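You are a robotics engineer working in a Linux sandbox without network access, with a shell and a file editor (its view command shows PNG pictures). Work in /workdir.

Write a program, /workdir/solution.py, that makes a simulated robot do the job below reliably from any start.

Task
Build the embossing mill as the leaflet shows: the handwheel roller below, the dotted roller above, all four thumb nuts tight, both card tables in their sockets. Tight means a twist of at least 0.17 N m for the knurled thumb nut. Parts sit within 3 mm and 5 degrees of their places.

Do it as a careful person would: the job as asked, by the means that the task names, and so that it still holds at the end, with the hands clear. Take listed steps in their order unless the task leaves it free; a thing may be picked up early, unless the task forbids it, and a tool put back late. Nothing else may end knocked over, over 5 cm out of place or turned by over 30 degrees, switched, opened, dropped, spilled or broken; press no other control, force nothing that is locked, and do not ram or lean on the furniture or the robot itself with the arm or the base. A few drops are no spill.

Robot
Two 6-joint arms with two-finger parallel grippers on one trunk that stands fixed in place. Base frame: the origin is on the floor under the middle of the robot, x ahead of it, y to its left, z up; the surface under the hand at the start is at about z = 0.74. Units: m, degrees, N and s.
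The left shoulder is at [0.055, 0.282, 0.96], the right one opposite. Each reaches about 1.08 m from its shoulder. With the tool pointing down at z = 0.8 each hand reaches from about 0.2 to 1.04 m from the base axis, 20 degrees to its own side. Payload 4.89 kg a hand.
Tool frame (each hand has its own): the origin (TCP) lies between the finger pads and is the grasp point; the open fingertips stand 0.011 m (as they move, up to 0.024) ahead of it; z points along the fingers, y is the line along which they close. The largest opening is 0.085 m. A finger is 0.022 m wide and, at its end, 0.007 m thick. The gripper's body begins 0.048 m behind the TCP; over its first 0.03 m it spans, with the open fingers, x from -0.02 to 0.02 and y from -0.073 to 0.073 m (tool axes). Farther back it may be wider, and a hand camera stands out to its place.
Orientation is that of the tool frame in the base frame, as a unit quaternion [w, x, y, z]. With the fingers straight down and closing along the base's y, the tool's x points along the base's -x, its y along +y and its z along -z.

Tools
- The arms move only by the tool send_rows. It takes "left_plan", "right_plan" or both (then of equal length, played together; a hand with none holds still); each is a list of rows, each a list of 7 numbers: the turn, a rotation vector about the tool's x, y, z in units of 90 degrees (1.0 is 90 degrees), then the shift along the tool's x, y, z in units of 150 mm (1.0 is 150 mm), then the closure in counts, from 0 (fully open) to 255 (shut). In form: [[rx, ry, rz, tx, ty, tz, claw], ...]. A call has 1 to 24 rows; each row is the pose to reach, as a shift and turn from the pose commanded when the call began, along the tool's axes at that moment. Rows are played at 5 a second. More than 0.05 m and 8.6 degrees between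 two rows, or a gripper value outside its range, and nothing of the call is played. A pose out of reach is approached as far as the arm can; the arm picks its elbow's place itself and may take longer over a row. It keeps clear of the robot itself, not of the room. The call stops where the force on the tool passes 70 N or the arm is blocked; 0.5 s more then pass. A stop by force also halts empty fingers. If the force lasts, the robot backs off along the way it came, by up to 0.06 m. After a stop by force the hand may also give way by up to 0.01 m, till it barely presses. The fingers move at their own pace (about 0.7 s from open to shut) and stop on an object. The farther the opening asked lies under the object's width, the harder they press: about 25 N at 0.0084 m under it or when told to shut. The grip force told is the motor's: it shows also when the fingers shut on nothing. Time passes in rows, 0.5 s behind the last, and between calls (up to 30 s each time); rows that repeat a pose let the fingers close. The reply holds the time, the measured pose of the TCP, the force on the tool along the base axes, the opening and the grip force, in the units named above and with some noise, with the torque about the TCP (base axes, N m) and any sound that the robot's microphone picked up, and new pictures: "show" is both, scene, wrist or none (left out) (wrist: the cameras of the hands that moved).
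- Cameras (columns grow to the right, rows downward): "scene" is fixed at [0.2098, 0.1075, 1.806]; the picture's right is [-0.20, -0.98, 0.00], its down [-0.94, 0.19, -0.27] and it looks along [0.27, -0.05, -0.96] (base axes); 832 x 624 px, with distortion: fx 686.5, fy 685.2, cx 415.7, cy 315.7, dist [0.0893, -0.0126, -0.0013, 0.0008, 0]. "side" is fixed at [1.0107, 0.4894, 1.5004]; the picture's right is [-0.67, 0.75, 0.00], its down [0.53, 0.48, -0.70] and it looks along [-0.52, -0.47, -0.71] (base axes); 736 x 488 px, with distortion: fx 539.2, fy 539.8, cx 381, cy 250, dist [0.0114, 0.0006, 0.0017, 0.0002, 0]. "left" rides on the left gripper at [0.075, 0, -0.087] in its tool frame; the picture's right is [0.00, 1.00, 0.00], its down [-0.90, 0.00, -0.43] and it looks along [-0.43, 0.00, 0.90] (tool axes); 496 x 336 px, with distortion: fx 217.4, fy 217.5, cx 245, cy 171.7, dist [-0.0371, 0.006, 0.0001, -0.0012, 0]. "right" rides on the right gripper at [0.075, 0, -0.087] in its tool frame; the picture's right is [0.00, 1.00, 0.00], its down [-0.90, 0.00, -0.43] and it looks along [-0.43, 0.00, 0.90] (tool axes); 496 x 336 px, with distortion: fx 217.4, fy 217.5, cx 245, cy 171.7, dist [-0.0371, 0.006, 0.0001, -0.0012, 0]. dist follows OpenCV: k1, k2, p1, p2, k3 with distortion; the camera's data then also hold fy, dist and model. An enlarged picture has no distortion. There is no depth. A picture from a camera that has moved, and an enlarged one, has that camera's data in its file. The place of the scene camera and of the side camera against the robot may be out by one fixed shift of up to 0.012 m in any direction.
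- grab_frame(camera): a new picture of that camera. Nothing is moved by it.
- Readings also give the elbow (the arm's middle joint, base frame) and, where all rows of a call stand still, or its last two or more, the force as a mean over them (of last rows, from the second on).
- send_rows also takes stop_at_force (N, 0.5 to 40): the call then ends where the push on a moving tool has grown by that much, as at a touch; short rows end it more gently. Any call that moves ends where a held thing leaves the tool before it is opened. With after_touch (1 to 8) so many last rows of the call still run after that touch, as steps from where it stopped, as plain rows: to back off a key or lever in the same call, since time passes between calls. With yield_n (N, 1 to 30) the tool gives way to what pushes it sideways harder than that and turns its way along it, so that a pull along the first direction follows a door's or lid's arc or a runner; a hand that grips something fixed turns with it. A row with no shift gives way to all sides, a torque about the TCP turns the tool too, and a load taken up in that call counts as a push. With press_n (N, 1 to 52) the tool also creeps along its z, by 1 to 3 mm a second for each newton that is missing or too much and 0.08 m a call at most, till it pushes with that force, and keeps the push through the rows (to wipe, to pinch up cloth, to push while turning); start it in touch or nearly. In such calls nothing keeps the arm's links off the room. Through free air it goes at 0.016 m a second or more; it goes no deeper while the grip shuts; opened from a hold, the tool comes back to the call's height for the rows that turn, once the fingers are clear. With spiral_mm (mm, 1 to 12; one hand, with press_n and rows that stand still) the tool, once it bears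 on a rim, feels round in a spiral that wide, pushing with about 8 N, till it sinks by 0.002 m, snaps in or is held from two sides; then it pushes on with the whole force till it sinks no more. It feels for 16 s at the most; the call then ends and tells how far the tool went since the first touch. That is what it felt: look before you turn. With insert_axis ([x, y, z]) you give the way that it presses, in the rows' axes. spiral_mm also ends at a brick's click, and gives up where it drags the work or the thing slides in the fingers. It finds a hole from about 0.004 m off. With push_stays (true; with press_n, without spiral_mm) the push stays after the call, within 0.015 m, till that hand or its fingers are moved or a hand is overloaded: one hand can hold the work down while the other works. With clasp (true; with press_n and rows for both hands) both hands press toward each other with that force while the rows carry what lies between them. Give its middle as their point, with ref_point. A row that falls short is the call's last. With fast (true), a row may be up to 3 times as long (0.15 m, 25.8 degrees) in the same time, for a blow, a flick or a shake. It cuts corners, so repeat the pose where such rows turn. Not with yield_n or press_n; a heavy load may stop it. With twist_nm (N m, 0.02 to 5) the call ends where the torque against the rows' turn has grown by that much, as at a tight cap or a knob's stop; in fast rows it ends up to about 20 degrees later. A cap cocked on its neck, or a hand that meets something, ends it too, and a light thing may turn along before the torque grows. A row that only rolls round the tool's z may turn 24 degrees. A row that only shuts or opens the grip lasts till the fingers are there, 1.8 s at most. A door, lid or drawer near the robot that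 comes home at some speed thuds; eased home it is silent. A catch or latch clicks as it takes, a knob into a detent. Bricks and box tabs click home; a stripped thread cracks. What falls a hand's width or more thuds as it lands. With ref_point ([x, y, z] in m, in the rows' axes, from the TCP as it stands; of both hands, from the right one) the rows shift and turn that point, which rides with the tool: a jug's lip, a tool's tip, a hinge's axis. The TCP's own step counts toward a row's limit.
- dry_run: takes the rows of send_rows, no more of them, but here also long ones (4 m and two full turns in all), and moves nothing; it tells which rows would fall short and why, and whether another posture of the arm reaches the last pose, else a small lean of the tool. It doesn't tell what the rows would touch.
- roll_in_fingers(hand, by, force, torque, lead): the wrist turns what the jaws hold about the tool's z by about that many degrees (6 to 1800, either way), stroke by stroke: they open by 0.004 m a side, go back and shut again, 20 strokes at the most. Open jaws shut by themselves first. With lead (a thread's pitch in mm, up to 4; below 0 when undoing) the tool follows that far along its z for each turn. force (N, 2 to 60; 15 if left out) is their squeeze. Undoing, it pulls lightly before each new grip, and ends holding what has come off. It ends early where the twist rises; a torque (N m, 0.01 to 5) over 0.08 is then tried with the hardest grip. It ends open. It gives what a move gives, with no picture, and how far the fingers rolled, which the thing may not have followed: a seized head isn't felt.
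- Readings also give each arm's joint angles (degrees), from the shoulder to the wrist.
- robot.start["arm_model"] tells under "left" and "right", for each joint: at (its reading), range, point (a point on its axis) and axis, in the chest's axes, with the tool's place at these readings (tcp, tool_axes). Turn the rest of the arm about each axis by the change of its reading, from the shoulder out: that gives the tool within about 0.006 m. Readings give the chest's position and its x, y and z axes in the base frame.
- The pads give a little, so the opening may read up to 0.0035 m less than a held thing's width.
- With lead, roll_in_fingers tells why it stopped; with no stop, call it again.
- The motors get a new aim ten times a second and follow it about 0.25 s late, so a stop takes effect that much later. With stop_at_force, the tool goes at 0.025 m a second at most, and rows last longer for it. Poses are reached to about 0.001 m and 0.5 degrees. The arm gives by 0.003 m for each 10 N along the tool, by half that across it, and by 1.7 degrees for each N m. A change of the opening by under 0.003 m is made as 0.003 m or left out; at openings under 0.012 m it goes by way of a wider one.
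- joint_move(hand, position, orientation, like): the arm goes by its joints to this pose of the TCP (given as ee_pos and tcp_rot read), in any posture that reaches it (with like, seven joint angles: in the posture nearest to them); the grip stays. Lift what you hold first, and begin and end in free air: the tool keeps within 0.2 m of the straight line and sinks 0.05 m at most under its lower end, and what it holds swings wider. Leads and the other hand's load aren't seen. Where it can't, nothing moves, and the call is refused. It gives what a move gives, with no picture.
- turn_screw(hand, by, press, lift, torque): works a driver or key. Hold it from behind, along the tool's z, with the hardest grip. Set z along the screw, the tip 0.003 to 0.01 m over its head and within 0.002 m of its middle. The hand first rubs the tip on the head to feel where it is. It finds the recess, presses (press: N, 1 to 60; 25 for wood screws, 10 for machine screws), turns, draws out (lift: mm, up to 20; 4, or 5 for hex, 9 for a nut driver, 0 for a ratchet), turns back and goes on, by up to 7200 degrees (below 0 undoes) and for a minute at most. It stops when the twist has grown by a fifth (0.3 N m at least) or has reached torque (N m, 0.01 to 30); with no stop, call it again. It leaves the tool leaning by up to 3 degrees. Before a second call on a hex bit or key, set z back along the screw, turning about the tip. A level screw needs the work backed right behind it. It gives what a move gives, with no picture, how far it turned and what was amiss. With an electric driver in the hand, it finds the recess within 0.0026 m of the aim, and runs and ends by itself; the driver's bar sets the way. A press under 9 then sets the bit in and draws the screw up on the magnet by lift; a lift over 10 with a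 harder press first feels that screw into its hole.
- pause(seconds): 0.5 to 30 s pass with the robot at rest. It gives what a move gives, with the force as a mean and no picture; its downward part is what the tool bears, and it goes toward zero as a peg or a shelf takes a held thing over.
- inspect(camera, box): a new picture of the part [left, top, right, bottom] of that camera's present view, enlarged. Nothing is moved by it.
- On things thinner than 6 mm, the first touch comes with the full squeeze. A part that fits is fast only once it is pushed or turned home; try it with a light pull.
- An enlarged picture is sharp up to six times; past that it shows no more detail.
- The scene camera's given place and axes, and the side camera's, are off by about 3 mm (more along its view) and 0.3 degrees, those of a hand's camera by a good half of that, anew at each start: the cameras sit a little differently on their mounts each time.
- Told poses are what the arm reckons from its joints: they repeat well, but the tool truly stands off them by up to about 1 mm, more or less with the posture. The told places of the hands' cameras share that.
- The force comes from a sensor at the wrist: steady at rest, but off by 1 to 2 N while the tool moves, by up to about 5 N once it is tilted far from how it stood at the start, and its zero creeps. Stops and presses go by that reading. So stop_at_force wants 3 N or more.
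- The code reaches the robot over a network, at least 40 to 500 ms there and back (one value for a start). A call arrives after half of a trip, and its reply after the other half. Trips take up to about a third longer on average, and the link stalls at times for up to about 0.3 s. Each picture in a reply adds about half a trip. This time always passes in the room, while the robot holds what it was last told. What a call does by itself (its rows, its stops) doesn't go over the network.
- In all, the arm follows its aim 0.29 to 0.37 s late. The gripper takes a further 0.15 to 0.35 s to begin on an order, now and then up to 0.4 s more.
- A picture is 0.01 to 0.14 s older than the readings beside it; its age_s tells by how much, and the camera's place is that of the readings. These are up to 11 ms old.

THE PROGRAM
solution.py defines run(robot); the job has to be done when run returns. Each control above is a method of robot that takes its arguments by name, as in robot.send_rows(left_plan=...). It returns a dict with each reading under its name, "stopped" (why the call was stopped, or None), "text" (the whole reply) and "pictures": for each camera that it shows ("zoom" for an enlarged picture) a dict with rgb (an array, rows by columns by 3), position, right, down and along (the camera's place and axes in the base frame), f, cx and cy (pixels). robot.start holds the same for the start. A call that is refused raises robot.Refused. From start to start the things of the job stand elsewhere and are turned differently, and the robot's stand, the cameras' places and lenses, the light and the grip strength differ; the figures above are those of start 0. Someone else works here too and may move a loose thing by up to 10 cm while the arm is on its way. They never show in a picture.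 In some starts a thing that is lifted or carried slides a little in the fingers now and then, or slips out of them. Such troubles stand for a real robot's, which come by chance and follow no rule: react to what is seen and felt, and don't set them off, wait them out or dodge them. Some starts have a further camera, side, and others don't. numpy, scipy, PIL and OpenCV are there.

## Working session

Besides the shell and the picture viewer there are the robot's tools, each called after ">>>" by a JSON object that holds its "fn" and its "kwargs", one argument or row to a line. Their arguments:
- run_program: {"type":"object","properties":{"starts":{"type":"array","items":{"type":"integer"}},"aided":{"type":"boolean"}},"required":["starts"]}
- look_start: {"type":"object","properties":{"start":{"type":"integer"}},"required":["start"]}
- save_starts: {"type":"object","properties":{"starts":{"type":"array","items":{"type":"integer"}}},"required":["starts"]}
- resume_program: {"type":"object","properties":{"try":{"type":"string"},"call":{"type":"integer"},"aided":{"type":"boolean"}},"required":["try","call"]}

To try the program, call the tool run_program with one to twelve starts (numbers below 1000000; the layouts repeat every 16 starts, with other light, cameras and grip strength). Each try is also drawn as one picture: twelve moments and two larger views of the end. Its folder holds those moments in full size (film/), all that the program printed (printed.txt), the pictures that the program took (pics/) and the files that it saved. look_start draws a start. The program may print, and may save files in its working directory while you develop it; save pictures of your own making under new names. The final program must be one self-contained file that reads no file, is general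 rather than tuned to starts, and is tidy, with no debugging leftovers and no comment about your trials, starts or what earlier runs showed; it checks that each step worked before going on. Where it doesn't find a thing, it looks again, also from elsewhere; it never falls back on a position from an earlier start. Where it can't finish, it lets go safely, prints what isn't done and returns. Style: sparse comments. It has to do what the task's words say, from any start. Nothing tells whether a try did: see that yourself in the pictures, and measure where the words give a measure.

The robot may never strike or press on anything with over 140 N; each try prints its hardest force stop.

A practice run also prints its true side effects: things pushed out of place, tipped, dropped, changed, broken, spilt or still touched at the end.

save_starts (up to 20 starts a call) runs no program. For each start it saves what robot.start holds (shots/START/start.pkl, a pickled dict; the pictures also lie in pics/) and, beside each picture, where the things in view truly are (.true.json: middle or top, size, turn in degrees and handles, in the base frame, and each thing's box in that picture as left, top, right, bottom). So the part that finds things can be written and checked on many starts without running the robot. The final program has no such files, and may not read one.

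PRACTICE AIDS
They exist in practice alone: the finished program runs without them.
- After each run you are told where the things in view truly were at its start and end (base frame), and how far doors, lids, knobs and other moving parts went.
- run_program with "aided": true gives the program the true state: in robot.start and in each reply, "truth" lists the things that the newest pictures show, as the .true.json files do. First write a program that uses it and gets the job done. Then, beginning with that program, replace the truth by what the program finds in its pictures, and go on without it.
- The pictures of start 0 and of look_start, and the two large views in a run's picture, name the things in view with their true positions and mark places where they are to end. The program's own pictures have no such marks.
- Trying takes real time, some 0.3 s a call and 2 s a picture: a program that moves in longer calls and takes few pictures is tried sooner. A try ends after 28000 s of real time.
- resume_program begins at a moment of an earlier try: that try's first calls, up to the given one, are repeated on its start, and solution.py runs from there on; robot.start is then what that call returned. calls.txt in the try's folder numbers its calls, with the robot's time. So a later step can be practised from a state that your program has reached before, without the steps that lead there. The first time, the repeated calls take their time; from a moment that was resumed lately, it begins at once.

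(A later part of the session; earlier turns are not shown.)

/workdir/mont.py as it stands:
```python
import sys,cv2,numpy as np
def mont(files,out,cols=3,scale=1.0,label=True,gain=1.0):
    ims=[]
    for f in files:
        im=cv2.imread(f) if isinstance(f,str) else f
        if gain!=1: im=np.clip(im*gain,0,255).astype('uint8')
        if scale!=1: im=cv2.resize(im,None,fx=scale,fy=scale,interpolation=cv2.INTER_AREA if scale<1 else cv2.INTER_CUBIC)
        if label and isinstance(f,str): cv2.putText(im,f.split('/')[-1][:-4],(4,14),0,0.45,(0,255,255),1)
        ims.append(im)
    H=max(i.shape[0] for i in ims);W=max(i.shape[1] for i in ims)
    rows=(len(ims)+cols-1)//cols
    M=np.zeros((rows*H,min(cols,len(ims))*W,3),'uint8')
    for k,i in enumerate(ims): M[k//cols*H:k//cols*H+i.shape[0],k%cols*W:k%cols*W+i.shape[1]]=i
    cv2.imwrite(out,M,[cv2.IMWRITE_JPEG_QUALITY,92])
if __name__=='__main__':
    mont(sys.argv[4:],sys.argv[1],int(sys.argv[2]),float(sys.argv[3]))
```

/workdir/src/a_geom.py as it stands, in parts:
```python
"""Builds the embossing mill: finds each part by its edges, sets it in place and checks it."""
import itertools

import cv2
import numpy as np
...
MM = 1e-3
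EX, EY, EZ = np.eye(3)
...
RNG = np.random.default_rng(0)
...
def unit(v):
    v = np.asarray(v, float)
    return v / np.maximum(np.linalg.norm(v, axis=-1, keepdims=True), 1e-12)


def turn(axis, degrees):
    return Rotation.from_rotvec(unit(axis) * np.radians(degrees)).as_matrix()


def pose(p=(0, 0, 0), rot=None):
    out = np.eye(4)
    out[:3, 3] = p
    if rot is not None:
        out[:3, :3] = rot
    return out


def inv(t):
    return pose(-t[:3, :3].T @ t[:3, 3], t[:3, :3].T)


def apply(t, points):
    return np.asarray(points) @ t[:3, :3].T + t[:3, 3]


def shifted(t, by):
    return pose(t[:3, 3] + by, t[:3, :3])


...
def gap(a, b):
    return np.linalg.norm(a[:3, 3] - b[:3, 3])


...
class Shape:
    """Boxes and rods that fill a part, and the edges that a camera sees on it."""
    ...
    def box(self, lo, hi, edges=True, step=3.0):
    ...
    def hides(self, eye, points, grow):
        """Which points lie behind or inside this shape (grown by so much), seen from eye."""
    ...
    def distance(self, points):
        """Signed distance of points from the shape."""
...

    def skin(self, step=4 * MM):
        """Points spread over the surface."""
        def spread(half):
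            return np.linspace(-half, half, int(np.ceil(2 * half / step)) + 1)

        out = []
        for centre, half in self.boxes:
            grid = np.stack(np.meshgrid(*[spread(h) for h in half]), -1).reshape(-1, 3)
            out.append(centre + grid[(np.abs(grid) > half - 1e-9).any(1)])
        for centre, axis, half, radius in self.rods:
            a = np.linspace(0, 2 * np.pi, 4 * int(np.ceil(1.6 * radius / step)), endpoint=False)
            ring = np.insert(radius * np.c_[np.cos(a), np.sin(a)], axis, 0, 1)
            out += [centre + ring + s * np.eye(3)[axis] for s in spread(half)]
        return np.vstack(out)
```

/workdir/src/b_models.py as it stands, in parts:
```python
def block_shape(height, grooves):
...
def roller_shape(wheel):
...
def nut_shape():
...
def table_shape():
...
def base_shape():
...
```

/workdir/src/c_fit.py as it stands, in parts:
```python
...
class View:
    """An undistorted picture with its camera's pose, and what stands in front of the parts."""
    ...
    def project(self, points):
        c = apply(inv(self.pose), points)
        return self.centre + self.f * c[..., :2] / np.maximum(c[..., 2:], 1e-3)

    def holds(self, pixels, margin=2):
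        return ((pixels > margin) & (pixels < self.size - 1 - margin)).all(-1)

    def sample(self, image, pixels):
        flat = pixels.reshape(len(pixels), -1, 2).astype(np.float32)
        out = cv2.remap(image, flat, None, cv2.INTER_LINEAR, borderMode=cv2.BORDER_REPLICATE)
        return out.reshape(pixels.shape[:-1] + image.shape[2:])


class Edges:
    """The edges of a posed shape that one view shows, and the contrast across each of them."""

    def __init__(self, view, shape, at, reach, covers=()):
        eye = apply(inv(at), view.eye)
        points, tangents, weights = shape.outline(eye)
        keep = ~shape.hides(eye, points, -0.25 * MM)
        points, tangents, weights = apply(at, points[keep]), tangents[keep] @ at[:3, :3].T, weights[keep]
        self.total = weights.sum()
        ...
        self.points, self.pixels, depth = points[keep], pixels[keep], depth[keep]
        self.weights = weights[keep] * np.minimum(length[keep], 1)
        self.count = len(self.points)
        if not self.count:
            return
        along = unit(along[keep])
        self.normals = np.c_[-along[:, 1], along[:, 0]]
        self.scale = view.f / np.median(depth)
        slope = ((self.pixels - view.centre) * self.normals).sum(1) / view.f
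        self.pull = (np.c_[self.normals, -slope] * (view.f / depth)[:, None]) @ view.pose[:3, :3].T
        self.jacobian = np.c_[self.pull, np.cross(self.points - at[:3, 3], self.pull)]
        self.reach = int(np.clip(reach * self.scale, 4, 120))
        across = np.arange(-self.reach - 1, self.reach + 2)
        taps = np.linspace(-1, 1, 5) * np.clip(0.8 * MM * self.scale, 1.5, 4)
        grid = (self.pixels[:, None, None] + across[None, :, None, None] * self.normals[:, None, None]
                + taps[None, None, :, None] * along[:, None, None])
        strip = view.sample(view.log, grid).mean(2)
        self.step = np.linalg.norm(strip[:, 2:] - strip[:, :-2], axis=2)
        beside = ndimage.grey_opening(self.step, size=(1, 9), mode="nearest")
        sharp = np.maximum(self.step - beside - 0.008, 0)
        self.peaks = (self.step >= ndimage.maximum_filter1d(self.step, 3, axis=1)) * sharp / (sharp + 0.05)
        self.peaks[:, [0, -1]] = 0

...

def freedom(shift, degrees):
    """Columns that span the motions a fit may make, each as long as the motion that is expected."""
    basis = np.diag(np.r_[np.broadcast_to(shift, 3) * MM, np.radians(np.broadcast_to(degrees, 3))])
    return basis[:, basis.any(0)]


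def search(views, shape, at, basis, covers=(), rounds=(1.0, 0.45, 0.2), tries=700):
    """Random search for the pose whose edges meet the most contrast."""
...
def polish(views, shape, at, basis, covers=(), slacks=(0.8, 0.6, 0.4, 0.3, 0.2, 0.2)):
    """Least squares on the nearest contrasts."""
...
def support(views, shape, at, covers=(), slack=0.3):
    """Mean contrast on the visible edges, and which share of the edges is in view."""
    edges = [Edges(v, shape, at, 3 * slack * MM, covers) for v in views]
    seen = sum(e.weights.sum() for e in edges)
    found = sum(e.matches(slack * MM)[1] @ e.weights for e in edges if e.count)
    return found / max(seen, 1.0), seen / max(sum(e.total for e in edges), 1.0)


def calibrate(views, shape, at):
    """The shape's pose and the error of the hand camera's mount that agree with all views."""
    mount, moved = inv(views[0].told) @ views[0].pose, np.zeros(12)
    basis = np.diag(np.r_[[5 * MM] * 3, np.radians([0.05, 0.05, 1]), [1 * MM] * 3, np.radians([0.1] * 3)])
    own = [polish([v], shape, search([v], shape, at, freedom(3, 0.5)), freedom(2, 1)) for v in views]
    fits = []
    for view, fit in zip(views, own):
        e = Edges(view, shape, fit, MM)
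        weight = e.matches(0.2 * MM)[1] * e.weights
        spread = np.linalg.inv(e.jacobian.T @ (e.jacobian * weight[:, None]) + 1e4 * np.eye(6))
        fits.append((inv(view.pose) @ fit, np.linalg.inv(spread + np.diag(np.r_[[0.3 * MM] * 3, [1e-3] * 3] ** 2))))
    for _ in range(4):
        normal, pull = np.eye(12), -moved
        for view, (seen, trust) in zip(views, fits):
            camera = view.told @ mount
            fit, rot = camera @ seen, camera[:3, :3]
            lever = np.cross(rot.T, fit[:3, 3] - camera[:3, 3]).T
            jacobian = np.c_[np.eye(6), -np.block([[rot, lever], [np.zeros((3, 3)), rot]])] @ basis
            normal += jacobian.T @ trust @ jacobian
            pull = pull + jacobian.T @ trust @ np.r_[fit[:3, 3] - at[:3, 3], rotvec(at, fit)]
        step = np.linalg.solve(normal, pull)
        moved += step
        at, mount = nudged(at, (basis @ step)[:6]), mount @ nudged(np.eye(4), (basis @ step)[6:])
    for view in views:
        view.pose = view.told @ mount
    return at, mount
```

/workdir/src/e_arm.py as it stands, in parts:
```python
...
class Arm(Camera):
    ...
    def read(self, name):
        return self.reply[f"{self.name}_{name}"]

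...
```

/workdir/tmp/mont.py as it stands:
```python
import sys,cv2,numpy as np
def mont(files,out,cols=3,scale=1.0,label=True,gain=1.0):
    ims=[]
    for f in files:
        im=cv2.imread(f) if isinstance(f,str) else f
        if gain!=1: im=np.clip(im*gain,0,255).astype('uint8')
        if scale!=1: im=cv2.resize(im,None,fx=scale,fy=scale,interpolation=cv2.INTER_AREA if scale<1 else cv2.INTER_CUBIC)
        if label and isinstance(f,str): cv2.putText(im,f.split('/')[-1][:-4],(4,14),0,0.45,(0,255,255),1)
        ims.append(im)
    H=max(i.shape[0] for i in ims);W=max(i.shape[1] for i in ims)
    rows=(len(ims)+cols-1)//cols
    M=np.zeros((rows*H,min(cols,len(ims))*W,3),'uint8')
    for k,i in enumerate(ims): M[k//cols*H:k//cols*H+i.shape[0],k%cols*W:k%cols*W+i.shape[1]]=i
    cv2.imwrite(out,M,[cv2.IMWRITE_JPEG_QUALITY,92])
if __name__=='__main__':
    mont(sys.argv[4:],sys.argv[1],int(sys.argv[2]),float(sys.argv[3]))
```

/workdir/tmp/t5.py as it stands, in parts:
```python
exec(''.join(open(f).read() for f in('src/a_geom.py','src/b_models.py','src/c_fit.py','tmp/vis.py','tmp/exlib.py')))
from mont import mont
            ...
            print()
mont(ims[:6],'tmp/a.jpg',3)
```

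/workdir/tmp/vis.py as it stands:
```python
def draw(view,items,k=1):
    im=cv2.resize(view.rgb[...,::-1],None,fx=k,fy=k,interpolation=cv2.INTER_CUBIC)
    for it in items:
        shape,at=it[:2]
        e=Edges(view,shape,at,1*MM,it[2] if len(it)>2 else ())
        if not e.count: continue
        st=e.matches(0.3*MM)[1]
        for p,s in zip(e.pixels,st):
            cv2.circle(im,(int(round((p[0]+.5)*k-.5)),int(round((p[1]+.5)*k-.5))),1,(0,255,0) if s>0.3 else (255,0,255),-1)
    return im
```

```bash
cd /workdir; ls runs
```

```text
002_start0
004_start0
005_start1
006_start15
007_start13
007_start2
007_start4
007_start9
008_start19
008_start25
009_start32
009_start34
009_start36
009_start37
009_start38
009_start39
009_start40
009_start42
009_start43
009_start44
009_start45
009_start46
```

```bash
cd /workdir && cat > src/d_find.py <<'E'


# ---------------------------------------------------------------- finding parts

def overhead(views, lo, hi, scale):
    """Joins views taken from one place into a view that looks straight down on the area lo..hi."""
    eye, size = views[0].eye, np.ceil((hi - lo)[:2] * scale).astype(int)
    x, y = np.meshgrid(lo[0] + np.arange(size[0]) / scale, hi[1] - np.arange(size[1]) / scale)
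    ground = np.dstack([x, y, np.full_like(x, lo[2])])
    total, weight = np.zeros(ground.shape), np.full(x.shape, 1e-9)
    for view in views:
        pixels = view.project(ground)
        share = np.clip(np.minimum(pixels, view.size - 1 - pixels).min(2), 1e-3, 80) ** 2
        blur = max(0.4 * view.f / (eye[2] - lo[2]) / scale, 0.3)
        total += view.sample(cv2.GaussianBlur(view.rgb.astype(np.float32), (0, 0), blur), pixels) * share[..., None]
        weight += share
    return View(dict(position=eye, right=EX, down=-EY, along=-EZ, f=(eye[2] - lo[2]) * scale, rgb=total / weight[..., None],
                     cx=(eye[0] - lo[0]) * scale + 0.5, cy=(hi[1] - eye[1]) * scale + 0.5))
E
cat > tmp/lib.py <<'E'
import pickle,glob,time,os,sys
exec(''.join(open(f).read() for f in sorted(glob.glob('src/[a-f]_*.py')))+open('tmp/vis.py').read())
from mont import mont
np.set_printoptions(precision=2,suppress=True,linewidth=220)
RUNS=sorted(glob.glob('runs/00[89]_start*'),key=lambda r:int(r.split('start')[1])%16)
def load(r):
    D=pickle.load(open(r+'/views.pkl','rb'))
    D['B']=pose(np.array([t for t in D['truth'] if t['name']=='mill base'][0]['centre'])-[0,0,.047]); D['parts']=[t for t in D['truth'] if t['name'] not in('mill base','grey work board','embossing mill leaflet')]
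    return D
E
cat > tmp/t6.py <<'E'
exec(open('tmp/lib.py').read())
ims=[]
for r in RUNS:
    D=load(r); b=D['B'][:3,3]
    v=overhead([View(D[f's{i}']) for i in range(8)],b+[-.3,-.5,.01],b+[.19,.5,.01],2000)
    im=np.rot90(v.rgb[...,::-1].astype('uint8')).copy(); cv2.putText(im,r[-2:]+str(np.round(v.eye-b,2)),(10,60),0,2,(0,0,255),3); ims.append(im)
mont(ims,'tmp/a.jpg',3,.33)
E
python3 tmp/t6.py
```

```text
(no output)
```

View /workdir/tmp/a.jpg

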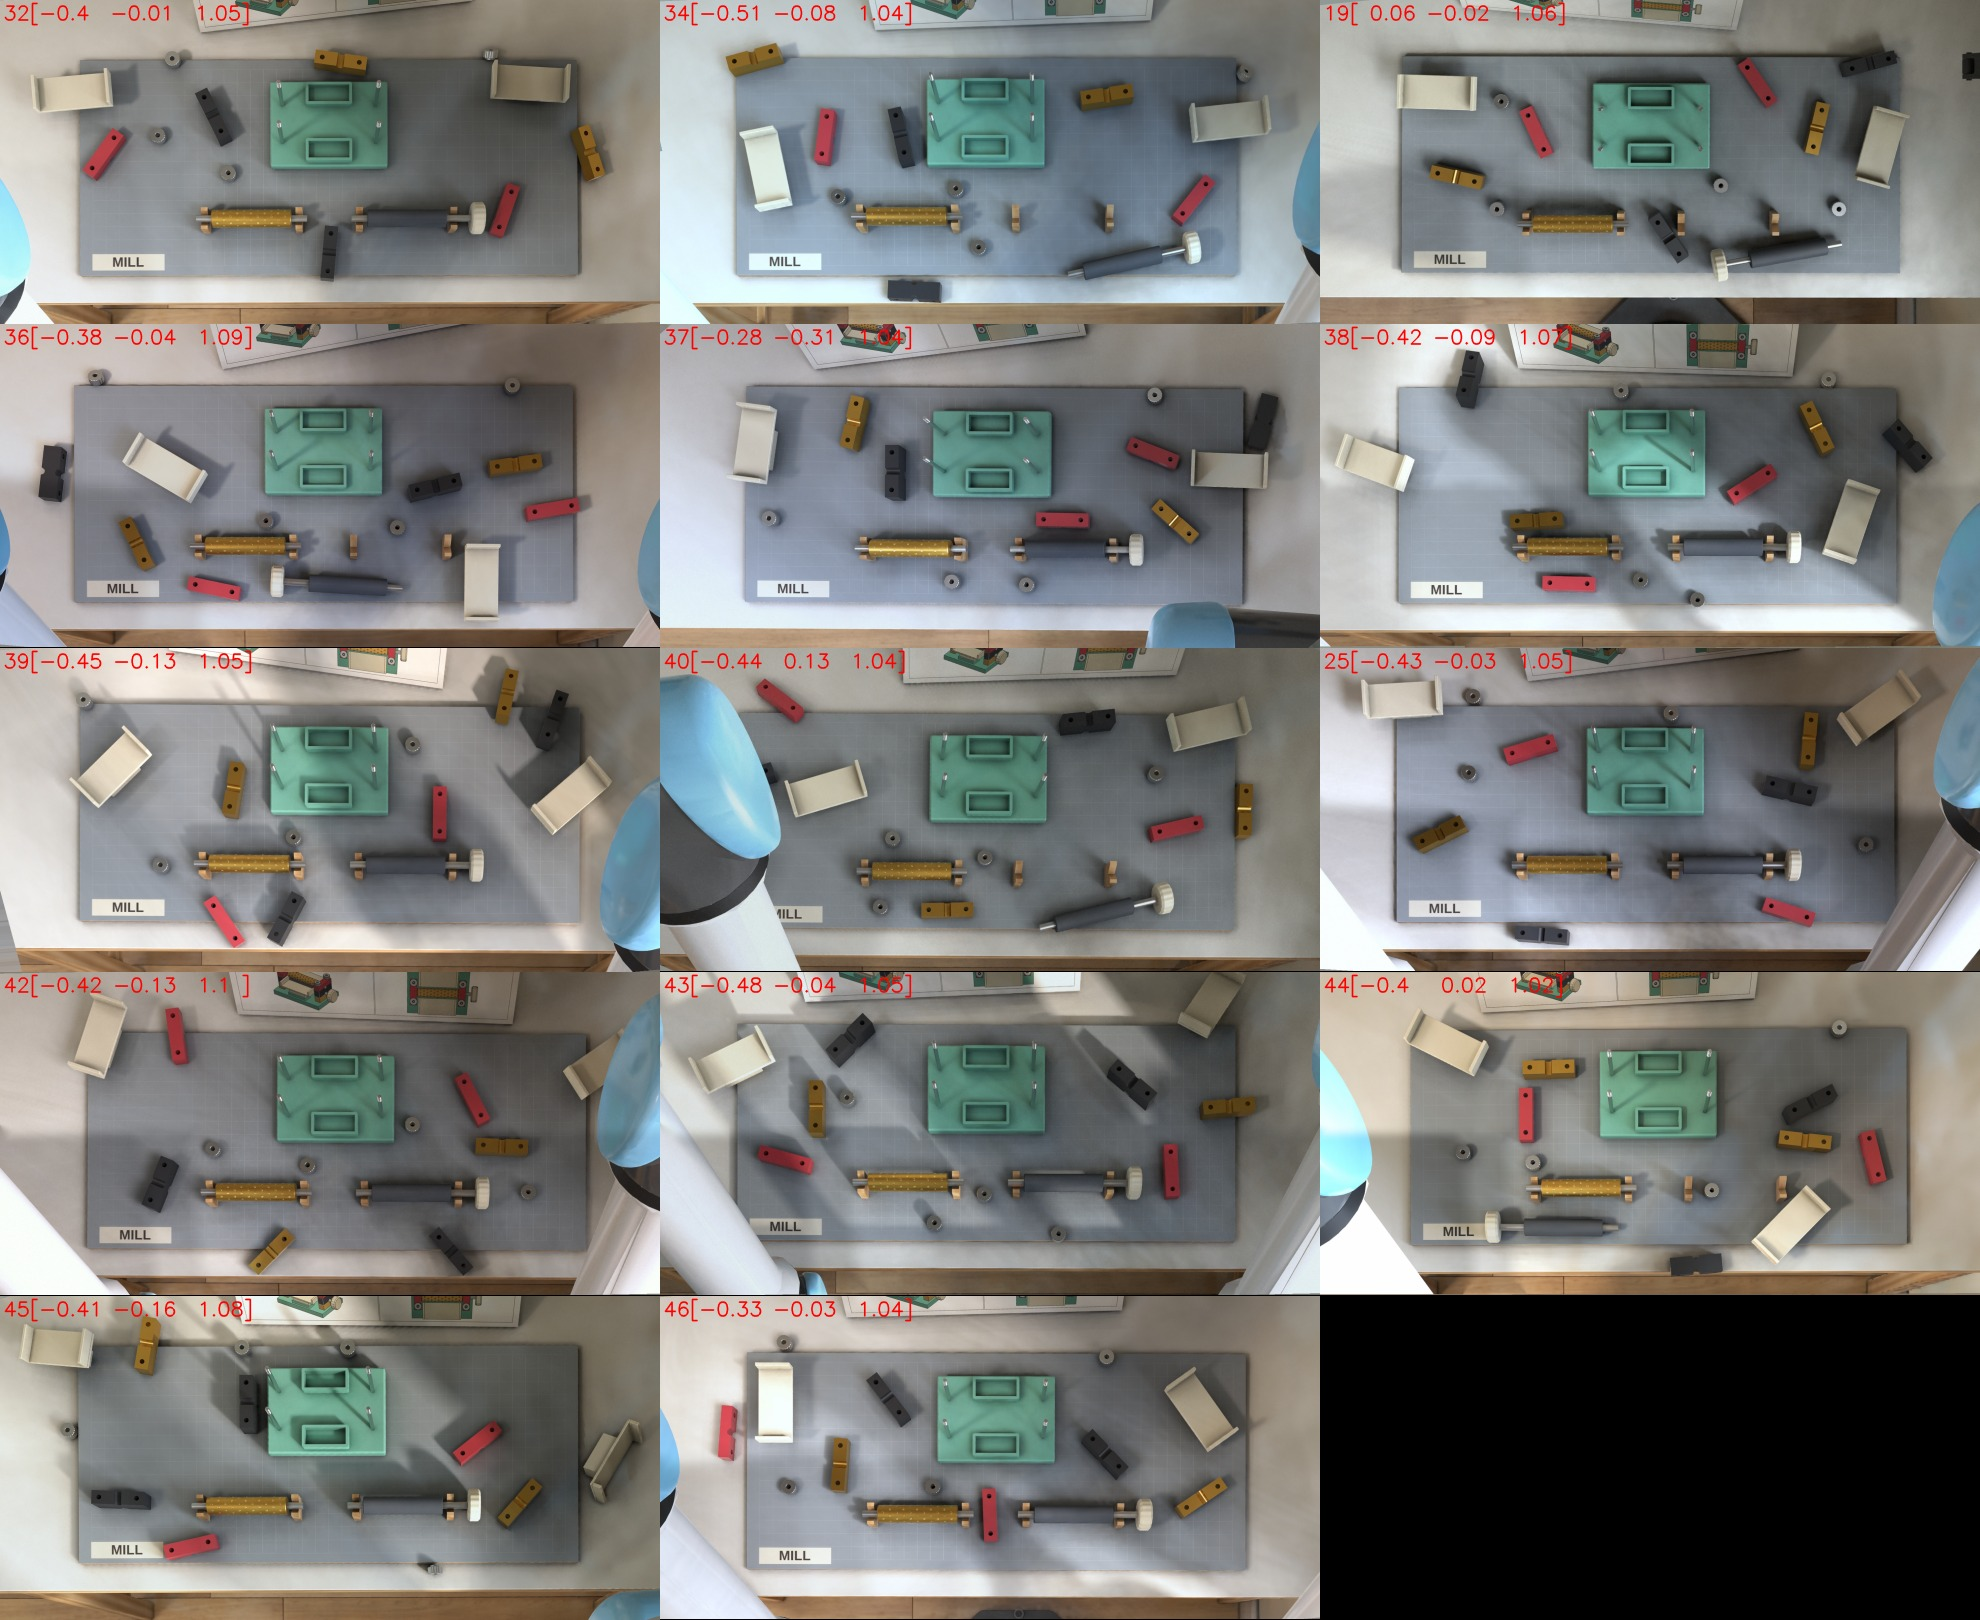

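```bash
cd /workdir && cat > tmp/t7.py <<'E'
exec(open('tmp/lib.py').read())
import collections
S=collections.defaultdict(list)
def patch(v,P,r):
    pts=P+np.c_[RNG.uniform(-r,r,(200,2)),np.zeros(200)]
    return np.median(v.sample(v.log,v.project(pts)[None])[0],0)
for r in RUNS:
    D=load(r); b=D['B'][:3,3]
    v=overhead([View(D[f's{i}']) for i in range(8)],b+[-.3,-.5,.01],b+[.19,.5,.01],1000)
    sb=View(D['sbase']); sh=base_shape(); fr=freedom((6,6,0),(0,0,1)); f=polish([sb],sh,search([sb],sh,D['B'],fr),fr); off=f[:3,3]-b
    print(r[-2:],off*1000,np.round(support([sb],sh,f),2),end=' | ')
    for t in D['parts']+[dict(name='base',centre=b+[0,.04,.018],size=[.02,.02,0]),dict(name='board',centre=b+[-.08,.0,0],size=[.02,.02,0])]:
        P=np.array(t['centre'])+off
        S[t['name'],'scene'].append(np.r_[patch(v,P,.009),patch(v,P,.09)])
    for k in D:
        if k.startswith('look'):
            t=D[k]['thing']; w=View(D[k]); P=np.array(t['centre']); S[t['name'],'hand'].append(np.r_[patch(w,P,.009),patch(w,P,max(t['size'])/2+.02)])
print()
for k in sorted(S):
    a=np.array(S[k]); f=np.c_[a[:,0]-a[:,1],a[:,1]-a[:,2],a[:,1]-a[:,4],a[:,1]]
    print(f'{k[0]:20s}{k[1]:6s}',*[n+str(np.percentile(f[:,i],[0,4,50,96,100])) for i,n in enumerate(('RG','GB','dL','L'))])
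E
python3 tmp/t7.py
```

```text
32 [-0.09  1.71  0.  ] [0.65 0.75] | 34 [2.69 6.12 0.  ] [0.42 0.77] | 19 [-0.18 -1.86  0.  ] [0.63 0.61] | 36 [-4.41  9.72  0.  ] [0.61 0.74] | 37 [-7.48 -3.83  0.  ] [0.69 0.74] | 38 [-6.52  4.86  0.  ] [0.67 0.75] | 39 [3.18 0.45 0.  ] [0.53 0.77] | 40 [-9.47  3.47  0.  ] [0.67 0.76] | 25 [1.82 7.23 0.  ] [0.63 0.75] | 42 [-3.27 -8.64  0.  ] [0.61 0.76] | 43 [10.48  5.38  0.  ] [0.62 0.76] | 44 [  3.29 -11.96   0.  ] [0.67 0.75] | 45 [14.14  4.85  0.  ] [0.54 0.76] | 46 [ 1.81 -9.27  0.  ] [0.59 0.73] | 
base                scene  RG[-0.43 -0.41 -0.34 -0.31 -0.31] GB[0.05 0.05 0.11 0.15 0.16] dL[0.14 0.15 0.19 0.32 0.34] L[5.08 5.08 5.19 5.35 5.36]
bearing cap         hand   RG[0.65 0.72 0.8  0.9  0.94] GB[-0.15 -0.13 -0.07 -0.02 -0.  ] dL[-0.74 -0.69 -0.5  -0.26 -0.08] L[4.05 4.2  4.42 4.59 4.75]
bearing cap         scene  RG[0.67 0.73 0.8  0.86 0.87] GB[-0.14 -0.14 -0.08 -0.03  0.  ] dL[-0.88 -0.8  -0.55 -0.37 -0.26] L[4.15 4.19 4.39 4.65 4.7 ]
board               scene  RG[-0.13 -0.12 -0.06 -0.02 -0.02] GB[-0.08 -0.08 -0.02  0.02  0.02] dL[-0.07 -0.07 -0.01  0.05  0.07] L[4.81 4.83 4.96 5.11 5.17]
card table          hand   RG[-0.02 -0.01  0.04  0.1   0.14] GB[0.04 0.04 0.11 0.18 0.2 ] dL[-0.07  0.04  0.26  0.43  0.52] L[4.57 4.74 5.35 5.52 5.63]
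card table          scene  RG[-0.06 -0.03  0.03  0.11  0.12] GB[0.   0.04 0.1  0.18 0.19] dL[0.04 0.07 0.26 0.46 0.58] L[4.82 4.84 5.39 5.57 5.63]
dotted roller       hand   RG[0.18 0.2  0.23 0.31 0.33] GB[0.56 0.57 0.61 0.64 0.65] dL[-0.43 -0.39 -0.24 -0.12 -0.06] L[4.59 4.65 4.85 5.01 5.09]
dotted roller       scene  RG[0.17 0.17 0.22 0.25 0.26] GB[0.56 0.56 0.61 0.64 0.65] dL[-0.41 -0.35 -0.12  0.02  0.04] L[4.71 4.75 4.88 5.08 5.1 ]
handwheel roller    hand   RG[-0.1  -0.07 -0.05 -0.02 -0.01] GB[-0.16 -0.13 -0.06 -0.04 -0.02] dL[-0.47 -0.47 -0.37 -0.2  -0.2 ] L[4.33 4.36 4.61 4.81 4.83]
handwheel roller    scene  RG[-0.12 -0.1  -0.05 -0.02 -0.01] GB[-0.14 -0.13 -0.06 -0.04 -0.04] dL[-0.4  -0.4  -0.28 -0.17 -0.11] L[4.46 4.47 4.56 4.77 4.77]
knurled thumb nut   hand   RG[-0.04 -0.02  0.02  0.1   0.17] GB[-0.07 -0.02  0.06  0.1   0.14] dL[-0.48 -0.37 -0.07  0.17  0.28] L[4.48 4.6  4.9  5.11 5.2 ]
knurled thumb nut   scene  RG[-0.03 -0.01  0.02  0.07  0.08] GB[-0.04 -0.02  0.05  0.1   0.1 ] dL[-0.54 -0.51 -0.2   0.13  0.29] L[4.44 4.61 4.79 5.08 5.29]
lower bearing block hand   RG[0.21 0.22 0.27 0.34 0.41] GB[0.51 0.6  0.66 0.72 0.74] dL[-0.68 -0.47 -0.14  0.13  0.14] L[4.3  4.5  4.71 4.92 4.98]
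lower bearing block scene  RG[0.18 0.22 0.26 0.32 0.34] GB[0.52 0.57 0.64 0.71 0.71] dL[-0.84 -0.57 -0.25 -0.02  0.01] L[4.32 4.43 4.65 4.85 4.85]
spacer block        hand   RG[-0.04 -0.03 -0.01  0.04  0.08] GB[-0.07 -0.06 -0.03  0.02  0.05] dL[-0.91 -0.81 -0.6  -0.3  -0.19] L[3.81 3.97 4.27 4.5  4.57]
spacer block        scene  RG[-0.28 -0.08 -0.    0.03  0.05] GB[-0.09 -0.09 -0.02  0.02  0.05] dL[-0.98 -0.87 -0.71 -0.47  0.09] L[3.98 3.99 4.26 4.54 5.45]
```

```bash
cd /workdir && python3 - <<'E'
s=open('src/c_fit.py').read()
old=s[s.index('class Edges:'):s.index('        slope = ((self.pixels')]
new='''class Outline:
    """The edges of a posed shape that one view shows."""

    def __init__(self, view, shape, at, covers=(), clip=True):
        eye = apply(inv(at), view.eye)
        points, tangents, weights = shape.outline(eye)
        keep = ~shape.hides(eye, points, -0.25 * MM)
        points, tangents, weights = apply(at, points[keep]), tangents[keep] @ at[:3, :3].T, weights[keep]
        pixels = view.project(points)
        along = view.project(points + tangents * 0.1 * MM) - pixels
        depth = (points - view.eye) @ view.pose[:3, 2]
        length = np.linalg.norm(along, axis=1) * depth / (view.f * 0.1 * MM)
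        weights = weights * np.minimum(length, 1)
        keep = (depth > 0.02) & (length > 0.25) & (view.holds(pixels) | (not clip))
        for other, where, grow in list(covers) + view.covers:
            back = inv(where)
            keep &= ~other.hides(apply(back, view.eye), apply(back, points), grow)
        self.points, self.pixels, self.depth, self.weights = points[keep], pixels[keep], depth[keep], weights[keep]
        self.along, self.count, self.total = unit(along[keep]), keep.sum(), weights.sum()
        self.normals = np.c_[-self.along[:, 1], self.along[:, 0]]


class Edges(Outline):
    """An outline with the contrast across each of its points."""

    def __init__(self, view, shape, at, reach, covers=()):
        super().__init__(view, shape, at, covers)
        if not self.count:
            return
        self.scale = view.f / np.median(self.depth)
'''
s=s.replace(old,new).replace('(view.f / depth)[:, None]) @','(view.f / self.depth)[:, None]) @').replace('taps[None, None, :, None] * along[:, None, None]','taps[None, None, :, None] * self.along[:, None, None]')
s=s.replace('''def freedom(shift, degrees):''','''def freedom(shift, degrees, axes=np.eye(3)):''').replace('''    return basis[:, basis.any(0)]''','''    return np.kron(np.eye(2), axes) @ basis[:, basis.any(0)]''')
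s=s.replace('''    """Mean contrast on the visible edges, and which share of the edges is in view."""''','''    """Mean contrast on the visible edges, and how much edge is in view."""''').replace('seen / max(sum(e.total for e in edges), 1.0)','seen')
s=s.replace("self.along, self.count, self.total = unit(along[keep]), keep.sum(), weights.sum()","self.along, self.count = unit(along[keep]), keep.sum()")
s=s.replace("[1 * MM] * 3, np.radians([0.1] * 3)","np.array([1.5, 1.5, 2.5]) * MM, np.radians([0.15] * 3)")
open('src/c_fit.py','w').write(s)

s=open('src/b_models.py').read()
s+='''

def board_shape():
    s = Shape(400)
    s.box((-225, -380, -9), (105, 380, 0), edges=False)
    return s


def cradles_shape():
    s = Shape(200)
    for y, k in itertools.product((-183, -47, 47, 183), (-1, 1)):
        s.box((-145, y - 6, 0), (-145 + 16 * k, y + 6, 20), edges=False)
        s.box((-145 + 6 * k, y - 6, 20), (-145 + 16 * k, y + 6, 30), edges=False)
    return s


class Kind:
    """A kind of part: its looks, the ways it can lie, its grips, and its places on the base (mm)."""

    def __init__(self, name, shape, colour, rests, twins, grips, slots, entry, axis=None):
        self.name, self.shape, self.colour, self.rests, self.axis = name, shape, colour, rests, axis
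        self.twins, self.grips, self.entry = [pose(rot=t) for t in twins], grips, entry * MM
        self.slots, self.skin = [pose(np.array(s) * MM) for s in slots], shape.skin()

    def stances(self, rest):
        """The turns about the vertical of one way to lie that look different."""
        own = [rest @ t[:3, :3] @ rest.T for t in self.twins]
        period = 360 / sum(t[2, 2] > 0.999 for t in own)
        n = int(np.ceil(np.radians(period) * self.shape.size / (4.5 * MM)))
        return [turn(EZ, period * i / n) @ rest for i in range(n)]


def make_kinds():
    """The kinds in the order of the leaflet. A grip is: point, closing axis, width, fingertip depths."""
    same, half = np.eye(3), [np.eye(3), turn(EZ, 180)]
    lying = [same, turn(EX, 90), turn(EY, 90), turn(EX, 180)]
    ochre, red = (0.25, 0.63, 4.0, 5.4), (0.8, -0.07, 3.8, 5.1)

    def block(name, height, grooves, colour, z):
        depths = (6, 3, 0, -2)
        grips = [((x, 0, 0), EY, 20, depths) for x in (0, -14, 14, -28, 28)]
        grips += [((0, 0, 0), EX, 78, depths)] + [((x, 0, 0), EZ, height, depths) for x in (-16, 16)]
        both = len(grooves) == 2
        return Kind(name, block_shape(height, grooves), colour, lying[:3] if both else lying,
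                    half + [turn(EX, 180), turn(EY, 180)] * both, grips, [(0, 70, z), (0, -70, z)], 94 - z + height / 2)

    def roller(name, wheel, colour, z):
        grips = [((0, y - 10 * wheel, 0), EX, 26, (8, 6, 4)) for y in (0, -15, 15, -30, 30)]
        return Kind(name, roller_shape(wheel), colour, [same], [same] if wheel else half, grips, [(0, 0, z)], 13, axis=1)

    spins = [turn(EZ, a) for a in range(0, 360, 15)]
    nut = Kind("thumb nut", nut_shape(), (0.02, 0.05, 4.3, 5.5), [same, turn(EX, 40), turn(EX, 90), turn(EX, 180)], spins,
               [((0, 0, 1.5), t[:, 1], 21.6, (5, 3.5, 2, 0.5)) for t in spins[:12]],
               [(x, y, 86.5) for x in (-28, 28) for y in (70, -70)], 14, axis=2)
    table = Kind("card table", table_shape(), (0.04, 0.11, 4.7, 5.7),
                 [same, turn(EY, 65), turn(EY, 90), turn(EY, 180), turn(EX, 45), turn(EX, 90)], half,
                 [((x, y, 17), EY, 4.5, (6, 4, 2, 0)) for x in (-14, 14) for y in (-54, 54)]
                 + [((0, y, 7.5), EX, 50, (8,)) for y in (0, -25, 25)]
                 + [((0, 0, -12), EX, 24, (6, 2)), ((0, 0, -12), EY, 60, (6, 2))],
                 [(-42, 0, 41.5), (42, 0, 41.5)], 10)
    return [block("lower block", 20, (1,), ochre, 28), roller("handwheel roller", True, (-0.05, -0.06, 4.1, 4.9), 38),
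            block("spacer block", 26, (-1, 1), (-0.01, -0.02, 3.5, 4.6), 51), roller("dotted roller", False, ochre, 64),
            block("bearing cap", 16, (-1,), red, 72), nut, table]


BASE, BOARD, CRADLES, KINDS = base_shape(), board_shape(), cradles_shape(), make_kinds()
NUT, GREEN = KINDS[5], (-0.35, 0.11, 4.3, 5.7)
'''
open('src/b_models.py','w').write(s)
s=open('src/a_geom.py').read()
s=s.replace('import itertools\n','import itertools\nfrom collections import namedtuple\n')
s=s.replace('''    def skin(self''','''    def height(self, points, floor):
        """The top of the boxes over each point, or the floor."""
        top = np.full(len(points), floor)
        for centre, half in self.boxes:
            over = (np.abs(points[:, :2] - centre[:2]) < half[:2]).all(1)
            top[over] = np.maximum(top[over], centre[2] + half[2])
        return top

    def skin(self''')
open('src/a_geom.py','w').write(s)
E
cat >> src/d_find.py <<'E'


Part = namedtuple("Part", "kind at score")


def likeness(log, colour):
    """How well colours (logarithms) agree with: red over green, green over blue, darkest, brightest."""
    red, green, blue = np.moveaxis(log, -1, 0)
    tint = np.hypot(red - green - colour[0], green - blue - colour[1]) / (0.13 + 0.15 * np.hypot(*colour[:2]))
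    shade = (green - np.clip(green, colour[2], colour[3])) / 0.2
    return np.exp(-0.5 * (tint ** 4 + shade ** 2))


def colour_match(views, kind, at):
    pixels = [v.project(apply(at, kind.skin)) for v in views]
    shown = np.concatenate([likeness(v.sample(v.log, p[None])[0], kind.colour)[v.holds(p)] for v, p in zip(views, pixels)])
    return min(shown.sum() / (0.65 * max(len(shown), 1)), 1.0)


def ground(base, points):
    """How high the points stand over the table top, the board and the base plate."""
    local = apply(inv(base), points)
    plate = (np.abs(local[:, :2]) < (0.064, 0.088)).all(1)
    return local[:, 2] - np.where(plate, 18 * MM, BOARD.height(local, -9 * MM))


class Finder:
    """Slides the outlines of the parts over an overhead view."""
    CELL, EDGE = 3, 75

    def __init__(self, views, base, lo, hi):
        self.views, self.base = views, base
        self.top = overhead(views, np.r_[lo[:2], base[2, 3] + 0.012], np.r_[hi[:2], 0], 2000)
        dx, dy = (cv2.Sobel(self.top.log, -1, *d, scale=0.25) for d in ((1, 0), (0, 1)))
        steps = [np.linalg.norm(dx * np.cos(a) + dy * np.sin(a), axis=2) for a in np.arange(8) * np.pi / 8]
        maps = []
        for k, step in enumerate(steps):
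            beside = cv2.morphologyEx(step, cv2.MORPH_OPEN, np.ones((7, 7)))
            sharp = np.maximum(step - np.maximum(1.3 * steps[k - 4], beside) - 0.015, 0)
            spread = cv2.dilate(sharp / (sharp + 0.05), np.ones((5, 5)))
            maps.append(self.coarse(cv2.GaussianBlur(spread, (0, 0), 1.5)))
        self.maps = np.array(maps) - 0.4 * np.mean(maps, 0)

    def coarse(self, image):
        return np.pad(image[::self.CELL, ::self.CELL], self.EDGE).astype(np.float32)

    def spot(self, pixel, z):
        ray = self.top.pose[:3, :3] @ np.r_[(pixel - self.top.centre) / self.top.f, 1]
        return self.top.eye + ray * (z - self.top.eye[2]) / ray[2]

    def slide(self, kind, rot, tile, colour):
        """The score of one stance at each cell of a tile."""
        (x, y), (w, h) = tile
        middle = np.array([x + w / 2, y + h / 2]) * self.CELL
        at = pose(self.spot(middle, self.base[2, 3] - (kind.skin @ rot[2]).min()), rot)
        outline = Outline(self.top, kind.shape, at, clip=False)
        some = np.searchsorted(np.cumsum(outline.weights), (np.arange(48) + 0.5) / 48 * outline.weights.sum())
        bins = np.rint(np.arctan2(*outline.normals[some].T[::-1]) * 8 / np.pi).astype(int) % 8
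        inside = self.top.project(apply(at, 0.85 * kind.skin[np.linspace(0, len(kind.skin) - 1, 14).astype(int)]))

        def mean(images, pixels):
            cells = np.clip(np.rint((pixels - middle) / self.CELL), -self.EDGE, self.EDGE).astype(int) + self.EDGE
            return sum(m[y + v:y + v + h, x + u:x + u + w] for m, (u, v) in zip(images, cells)) / len(cells)

        return mean(self.maps[bins], outline.pixels[some]) * np.minimum(mean([colour] * 14, inside) / 0.6, 1)

    def guesses(self, kind):
        """Rough poses, the likeliest first."""
        colour, found = self.coarse(likeness(self.top.log, kind.colour)), []
        cells = np.array(colour.shape[::-1]) - 2 * self.EDGE
        count = np.ceil(cells / (170 * (self.top.eye[2] - self.base[2, 3]) + 20)).astype(int)
        size = cells // count
        for corner, rest in itertools.product(np.argwhere(np.ones(count)) * size, kind.rests):
            (x, y), (w, h) = corner + self.EDGE, size
            if colour[y:y + h, x:x + w].sum() < 30:
                continue
            stances = kind.stances(self.base[:3, :3] @ rest)
            scores = np.array([self.slide(kind, rot, (corner, size), colour) for rot in stances])
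            best = scores.max(0)
            for v, u in np.argwhere((best >= ndimage.maximum_filter(best, 9)) & (best > 0.15)):
                found.append((best[v, u], (corner + (u, v)) * self.CELL, stances[scores[:, v, u].argmax()]))
        for score, pixel, rot in sorted(found, key=lambda f: -f[0]):
            at = pose(self.spot(pixel, self.base[2, 3] + 0.012), rot)
            at[:3, 3] = self.spot(pixel, at[2, 3] - np.percentile(ground(self.base, apply(at, kind.skin)), 3))
            yield Part(kind, at, score)
E
sed -i 's/return mean(self.maps\[bins\]/return mean([self.maps[k] for k in bins]/' src/d_find.py
cat > tmp/t8.py <<'E'
exec(open('tmp/lib.py').read())
NAME={'lower block':'lower bearing block','thumb nut':'knurled thumb nut'}
def scene_views(D):
    b=D['B'][:3,3]; sb=View(D['sbase']); fr=freedom((7,7,0),(0,0,1)); f=polish([sb],BASE,search([sb],BASE,D['B'],fr),fr)
    vs=[View(D[f's{i}']) for i in range(8)]
    for v in vs: v.pose=shifted(v.pose,b-f[:3,3])
    return vs
if __name__=='__main__':
  for r in RUNS[int(sys.argv[1]):int(sys.argv[2])]:
    D=load(r); b=D['B'][:3,3]; t0=time.time()
    F=Finder(scene_views(D),D['B'],b+[-.3,-.5,0],b+[.19,.5,0]); print(r,round(time.time()-t0,1))
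    for k in KINDS:
        t0=time.time(); T=[t for t in D['parts'] if t['name']==NAME.get(k.name,k.name)]; out=[]; acc=[]
        for g in F.guesses(k):
            if any(gap(g.at,a.at)<k.shape.size*.8 for a in acc): continue
            acc.append(g); d=min(np.linalg.norm((g.at[:3,3]-t['centre'])[:2]) for t in T)*1000
            out.append(f'{g.score:.2f}'+(f'[{d:.0f}]' if d<25 else ''))
            if len(acc)>=len(T)+4: break
        print('  ',k.name,round(time.time()-t0,1),*out)
E
python3 tmp/t8.py 0 3
```

```text
runs/009_start32 2.3
   lower block 0.9 0.66[2] 0.52 0.52[1] 0.51 0.40 0.37
   handwheel roller 1.2 0.55[15] 0.33 0.30 0.30 0.30
   spacer block 0.5 0.64[2] 0.62[1] 0.39 0.38 0.38 0.38
   dotted roller 0.5 0.63[4] 0.37 0.31 0.19
   bearing cap 0.4 0.60[1] 0.59[1] 0.29 0.28 0.24[15] 0.22
   thumb nut 0.3 0.60[2] 0.56[1] 0.56 0.55 0.55 0.53[1] 0.53 0.53
   card table 3.0 0.64[1] 0.63[2] 0.45 0.43 0.40 0.40
runs/009_start34 2.1
   lower block 0.5 0.64[4] 0.64[2] 0.48 0.44 0.29 0.27
   handwheel roller 1.1 0.56[15] 0.32 0.30 0.29 0.28
   spacer block 0.5 0.61[2] 0.59[2] 0.39[22] 0.36 0.36 0.34
   dotted roller 0.3 0.57[5] 0.32 0.25
   bearing cap 0.5 0.70[2] 0.60[2] 0.54[23] 0.27[16] 0.22 0.20
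   thumb nut 0.3 0.57 0.57[2] 0.57 0.55[2] 0.53 0.52[1] 0.51 0.51
   card table 2.8 0.59[2] 0.57[2] 0.33 0.32 0.31 0.30
runs/008_start19 1.9
   lower block 0.6 0.63[1] 0.63[2] 0.56 0.45 0.43 0.42
   handwheel roller 1.1 0.48[18] 0.41 0.31 0.29 0.29
   spacer block 0.5 0.62[1] 0.57[1] 0.55 0.52 0.48[21] 0.46[24]
   dotted roller 0.3 0.59[4] 0.25 0.24 0.15
   bearing cap 0.3 0.65[1] 0.63[1] 0.52 0.46 0.41[17] 0.36
   thumb nut 0.3 0.65[0] 0.65[1] 0.60[3] 0.60[1] 0.58 0.58 0.58 0.57
   card table 2.9 0.66[3] 0.64[1] 0.52 0.51 0.50 0.49
```

```bash
cd /workdir && cat >> src/d_find.py <<'E'


def loose_freedom(kind, at, shift, tilt, spin):
    """How a lying part may differ from its guessed pose; a turn about its own axis doesn't show."""
    basis = freedom(shift, (tilt, tilt, spin))
    if kind.axis is not None:
        axis = at[:3, kind.axis]
        basis[3:] -= np.outer(axis, axis @ basis[3:])
    return basis


def refit(views, kind, at, shift, tilt, spin, covers=()):
    basis = loose_freedom(kind, at, shift, tilt, spin)
    at = polish(views, kind.shape, search(views, kind.shape, at, basis, covers), basis, covers)
    return Part(kind, at, support(views, kind.shape, at, covers)[0] * colour_match(views, kind, at))


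def clashes(part, solids):
    """Whether the part would reach well into one of the solids."""
    points = apply(part.at, part.kind.skin[::5])
    return any((shape.distance(apply(inv(at), points)) < -1.5 * MM).mean() > 0.08
               or shape.distance(apply(inv(at), part.at[None, :3, 3]))[0] < 3 * MM for shape, at in solids)


def gather(finders, wanted, solids):
    """The best parts of each kind that the finders show, as many as are wanted, large kinds first."""
    parts, solids = [], list(solids)
    for kind in sorted(wanted, key=lambda k: -k.shape.size):
        fits = []
        for finder in finders:
            tried, covers = [], [(shape, at, MM) for shape, at in solids]
            for guess in finder.guesses(kind):
                x, y, _ = apply(inv(finder.base), guess.at[:3, 3])
                on_table = x > -0.27 and (x < 0.14 or abs(y) > 0.27)
                if on_table and sum(gap(guess.at, t) < 0.8 * kind.shape.size for t in tried) < 2 and not clashes(guess, solids):
                    tried.append(guess.at)
                    fit = refit([finder.top], kind, guess.at, (1.5, 1.5, 0.5), 3, 2, covers)
                    fits.append(fit._replace(score=(fit.score + guess.score) / 2))
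                if len(tried) >= 3 * wanted[kind] + 4:
                    break
        for fit in sorted(fits, key=lambda f: -f.score):
            if sum(p.kind is kind for p in parts) < wanted[kind] and fit.score > 0.3 and not clashes(fit, solids):
                parts.append(fit)
                solids.append((kind.shape, fit.at))
    return parts
E
cat > tmp/t9.py <<'E'
__name__='x'
exec(open('tmp/t8.py').read())
ims=[]
for r in RUNS[int(sys.argv[1]):int(sys.argv[2])]:
    D=load(r); b=D['B'][:3,3]; t0=time.time()
    F=Finder(scene_views(D),D['B'],b+[-.3,-.5,0],b+[.19,.5,0])
    for extra in (0,):
      P=gather([F],{k:len(k.slots)+2*(k is NUT) for k in KINDS},[(BASE,D['B']),(CRADLES,D['B'])]); print(r[-2:],round(time.time()-t0),end=' ')
      for k in KINDS:
        T=[t for t in D['parts'] if t['name']==NAME.get(k.name,k.name)]; out=[]
        for g in P:
            if g.kind is k:
                c=apply(g.at,(0,-.016*(k.name[0]=='h'),0)); d=min(np.linalg.norm((c-t['centre'])) for t in T)*1000
                out.append(f'{g.score*100:.0f}'+(f'[{d:.0f}]' if d<25 else '!'))
        print(k.name[:2],*out,end=' ')
      print()
    ims.append(np.rot90(draw(View(dict(position=F.top.eye,right=EX,down=-EY,along=-EZ,f=F.top.f,cx=F.top.centre[0]+.5,cy=F.top.centre[1]+.5,rgb=F.top.rgb.astype('uint8'))),[(p.kind.shape,p.at) for p in P])).copy())
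    cv2.imwrite(f'tmp/top{r[-2:]}.jpg',ims[-1])
E
python3 tmp/t9.py 0 7 > tmp/o1 & python3 tmp/t9.py 7 14 > tmp/o2; wait; cat tmp/o1 tmp/o2
```

```text
32 15 lo 76[1] 68[2] ha 55[7] sp 75[2] 75[1] do 62[11] be 72[3] 67[1] th 64[1] 57[1] 57[1] 50! 50! 44[13] ca 61[2] 58[1] 
34 14 lo 72[3] 70[2] ha 59[7] sp 66[1] 64[3] do 53[13] be 70[3] 70[2] th 60[2] 58[1] 53[1] 53[4] 52! 46! ca 58[3] 56[3] 
19 14 lo 73[2] 70[2] ha 55[3] sp 70[1] 66[1] do 56[11] be 68[2] 65[2] th 73[2] 70[2] 66[3] 65[4] 57! 52! ca 68[4] 60[1] 
36 14 lo 70[2] 67[1] ha 57[3] sp 72[4] 69[2] do 63[12] be 70[2] 66[1] th 70[1] 67[2] 62[2] 58! 53[1] 50! ca 65[2] 63[2] 
37 13 lo 72[1] 63[1] ha 50[4] sp 73[2] 50[23] do 57[15] be 74[1] 63[2] th 67[3] 66[3] 63[2] 56[3] 52! 51! ca 67[2] 57[4] 
38 15 lo 70[1] 65[1] ha 60[4] sp 65[1] 61[1] do 65[12] be 72[1] 71[1] th 71[1] 65[5] 63[1] 56[2] 50! 50! ca 70[2] 46! 
39 14 lo 68[2] 64[2] ha 53[5] sp 70[2] 61[3] do 62[12] be 73[2] 63[4] th 61[4] 60[1] 59[5] 52[3] 47! 46! ca 65[3] 62[5] 
40 15 lo 71[1] 60[11] ha 51[1] sp 66[2] 46! do 62[13] be 69[1] 60[2] th 64[2] 61[3] 59! 59[1] 56[2] 53! ca 66[2] 55[2] 
25 14 lo 72[1] 66[3] ha 56[4] sp 70[2] 64[1] do 63[12] be 73[1] 68[2] th 62[2] 62[5] 60[1] 57[6] 51! 49! ca 60[1] 57[4] 
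42 14 lo 67[2] 64[2] ha 58[2] sp 67[2] 64[2] do 62[13] be 72[2] 70[1] th 66[3] 60[1] 59[4] 53[2] 50! 49! ca 55[2] 46! 
43 16 lo 71[2] 70[1] ha 59[3] sp 72[2] 70[3] do 58[14] be 69[2] 68[2] th 63[4] 59[1] 55[3] 55! 54[2] 51! ca 59[3] 43[12] 
44 15 lo 76[1] 75[2] ha 58[1] sp 60[2] 59[2] do 64[12] be 73[1] 68[2] th 71[2] 68[2] 67[1] 61[2] 52! 49! ca 71[2] 57[3] 
45 16 lo 69[2] 68[2] ha 59[6] sp 66[3] 61[1] do 64[14] be 70[3] 66[2] th 63[4] 63[2] 63[2] 54[3] 51! 50! ca 67[4] 48! 
46 12 lo 70[2] 69[2] ha 55[6] sp 68[2] 68[1] do 64[12] be 72[3] 69[3] th 63[3] 60[1] 58[2] 55[3] 50! 48! ca 66[3] 55[2] 
```

```bash
cd /workdir && python3 mont.py tmp/a.jpg 2 0.5 tmp/top38.jpg tmp/top45.jpg tmp/top37.jpg tmp/top43.jpg tmp/top40.jpg tmp/top32.jpg
```

```text
(no output)
```

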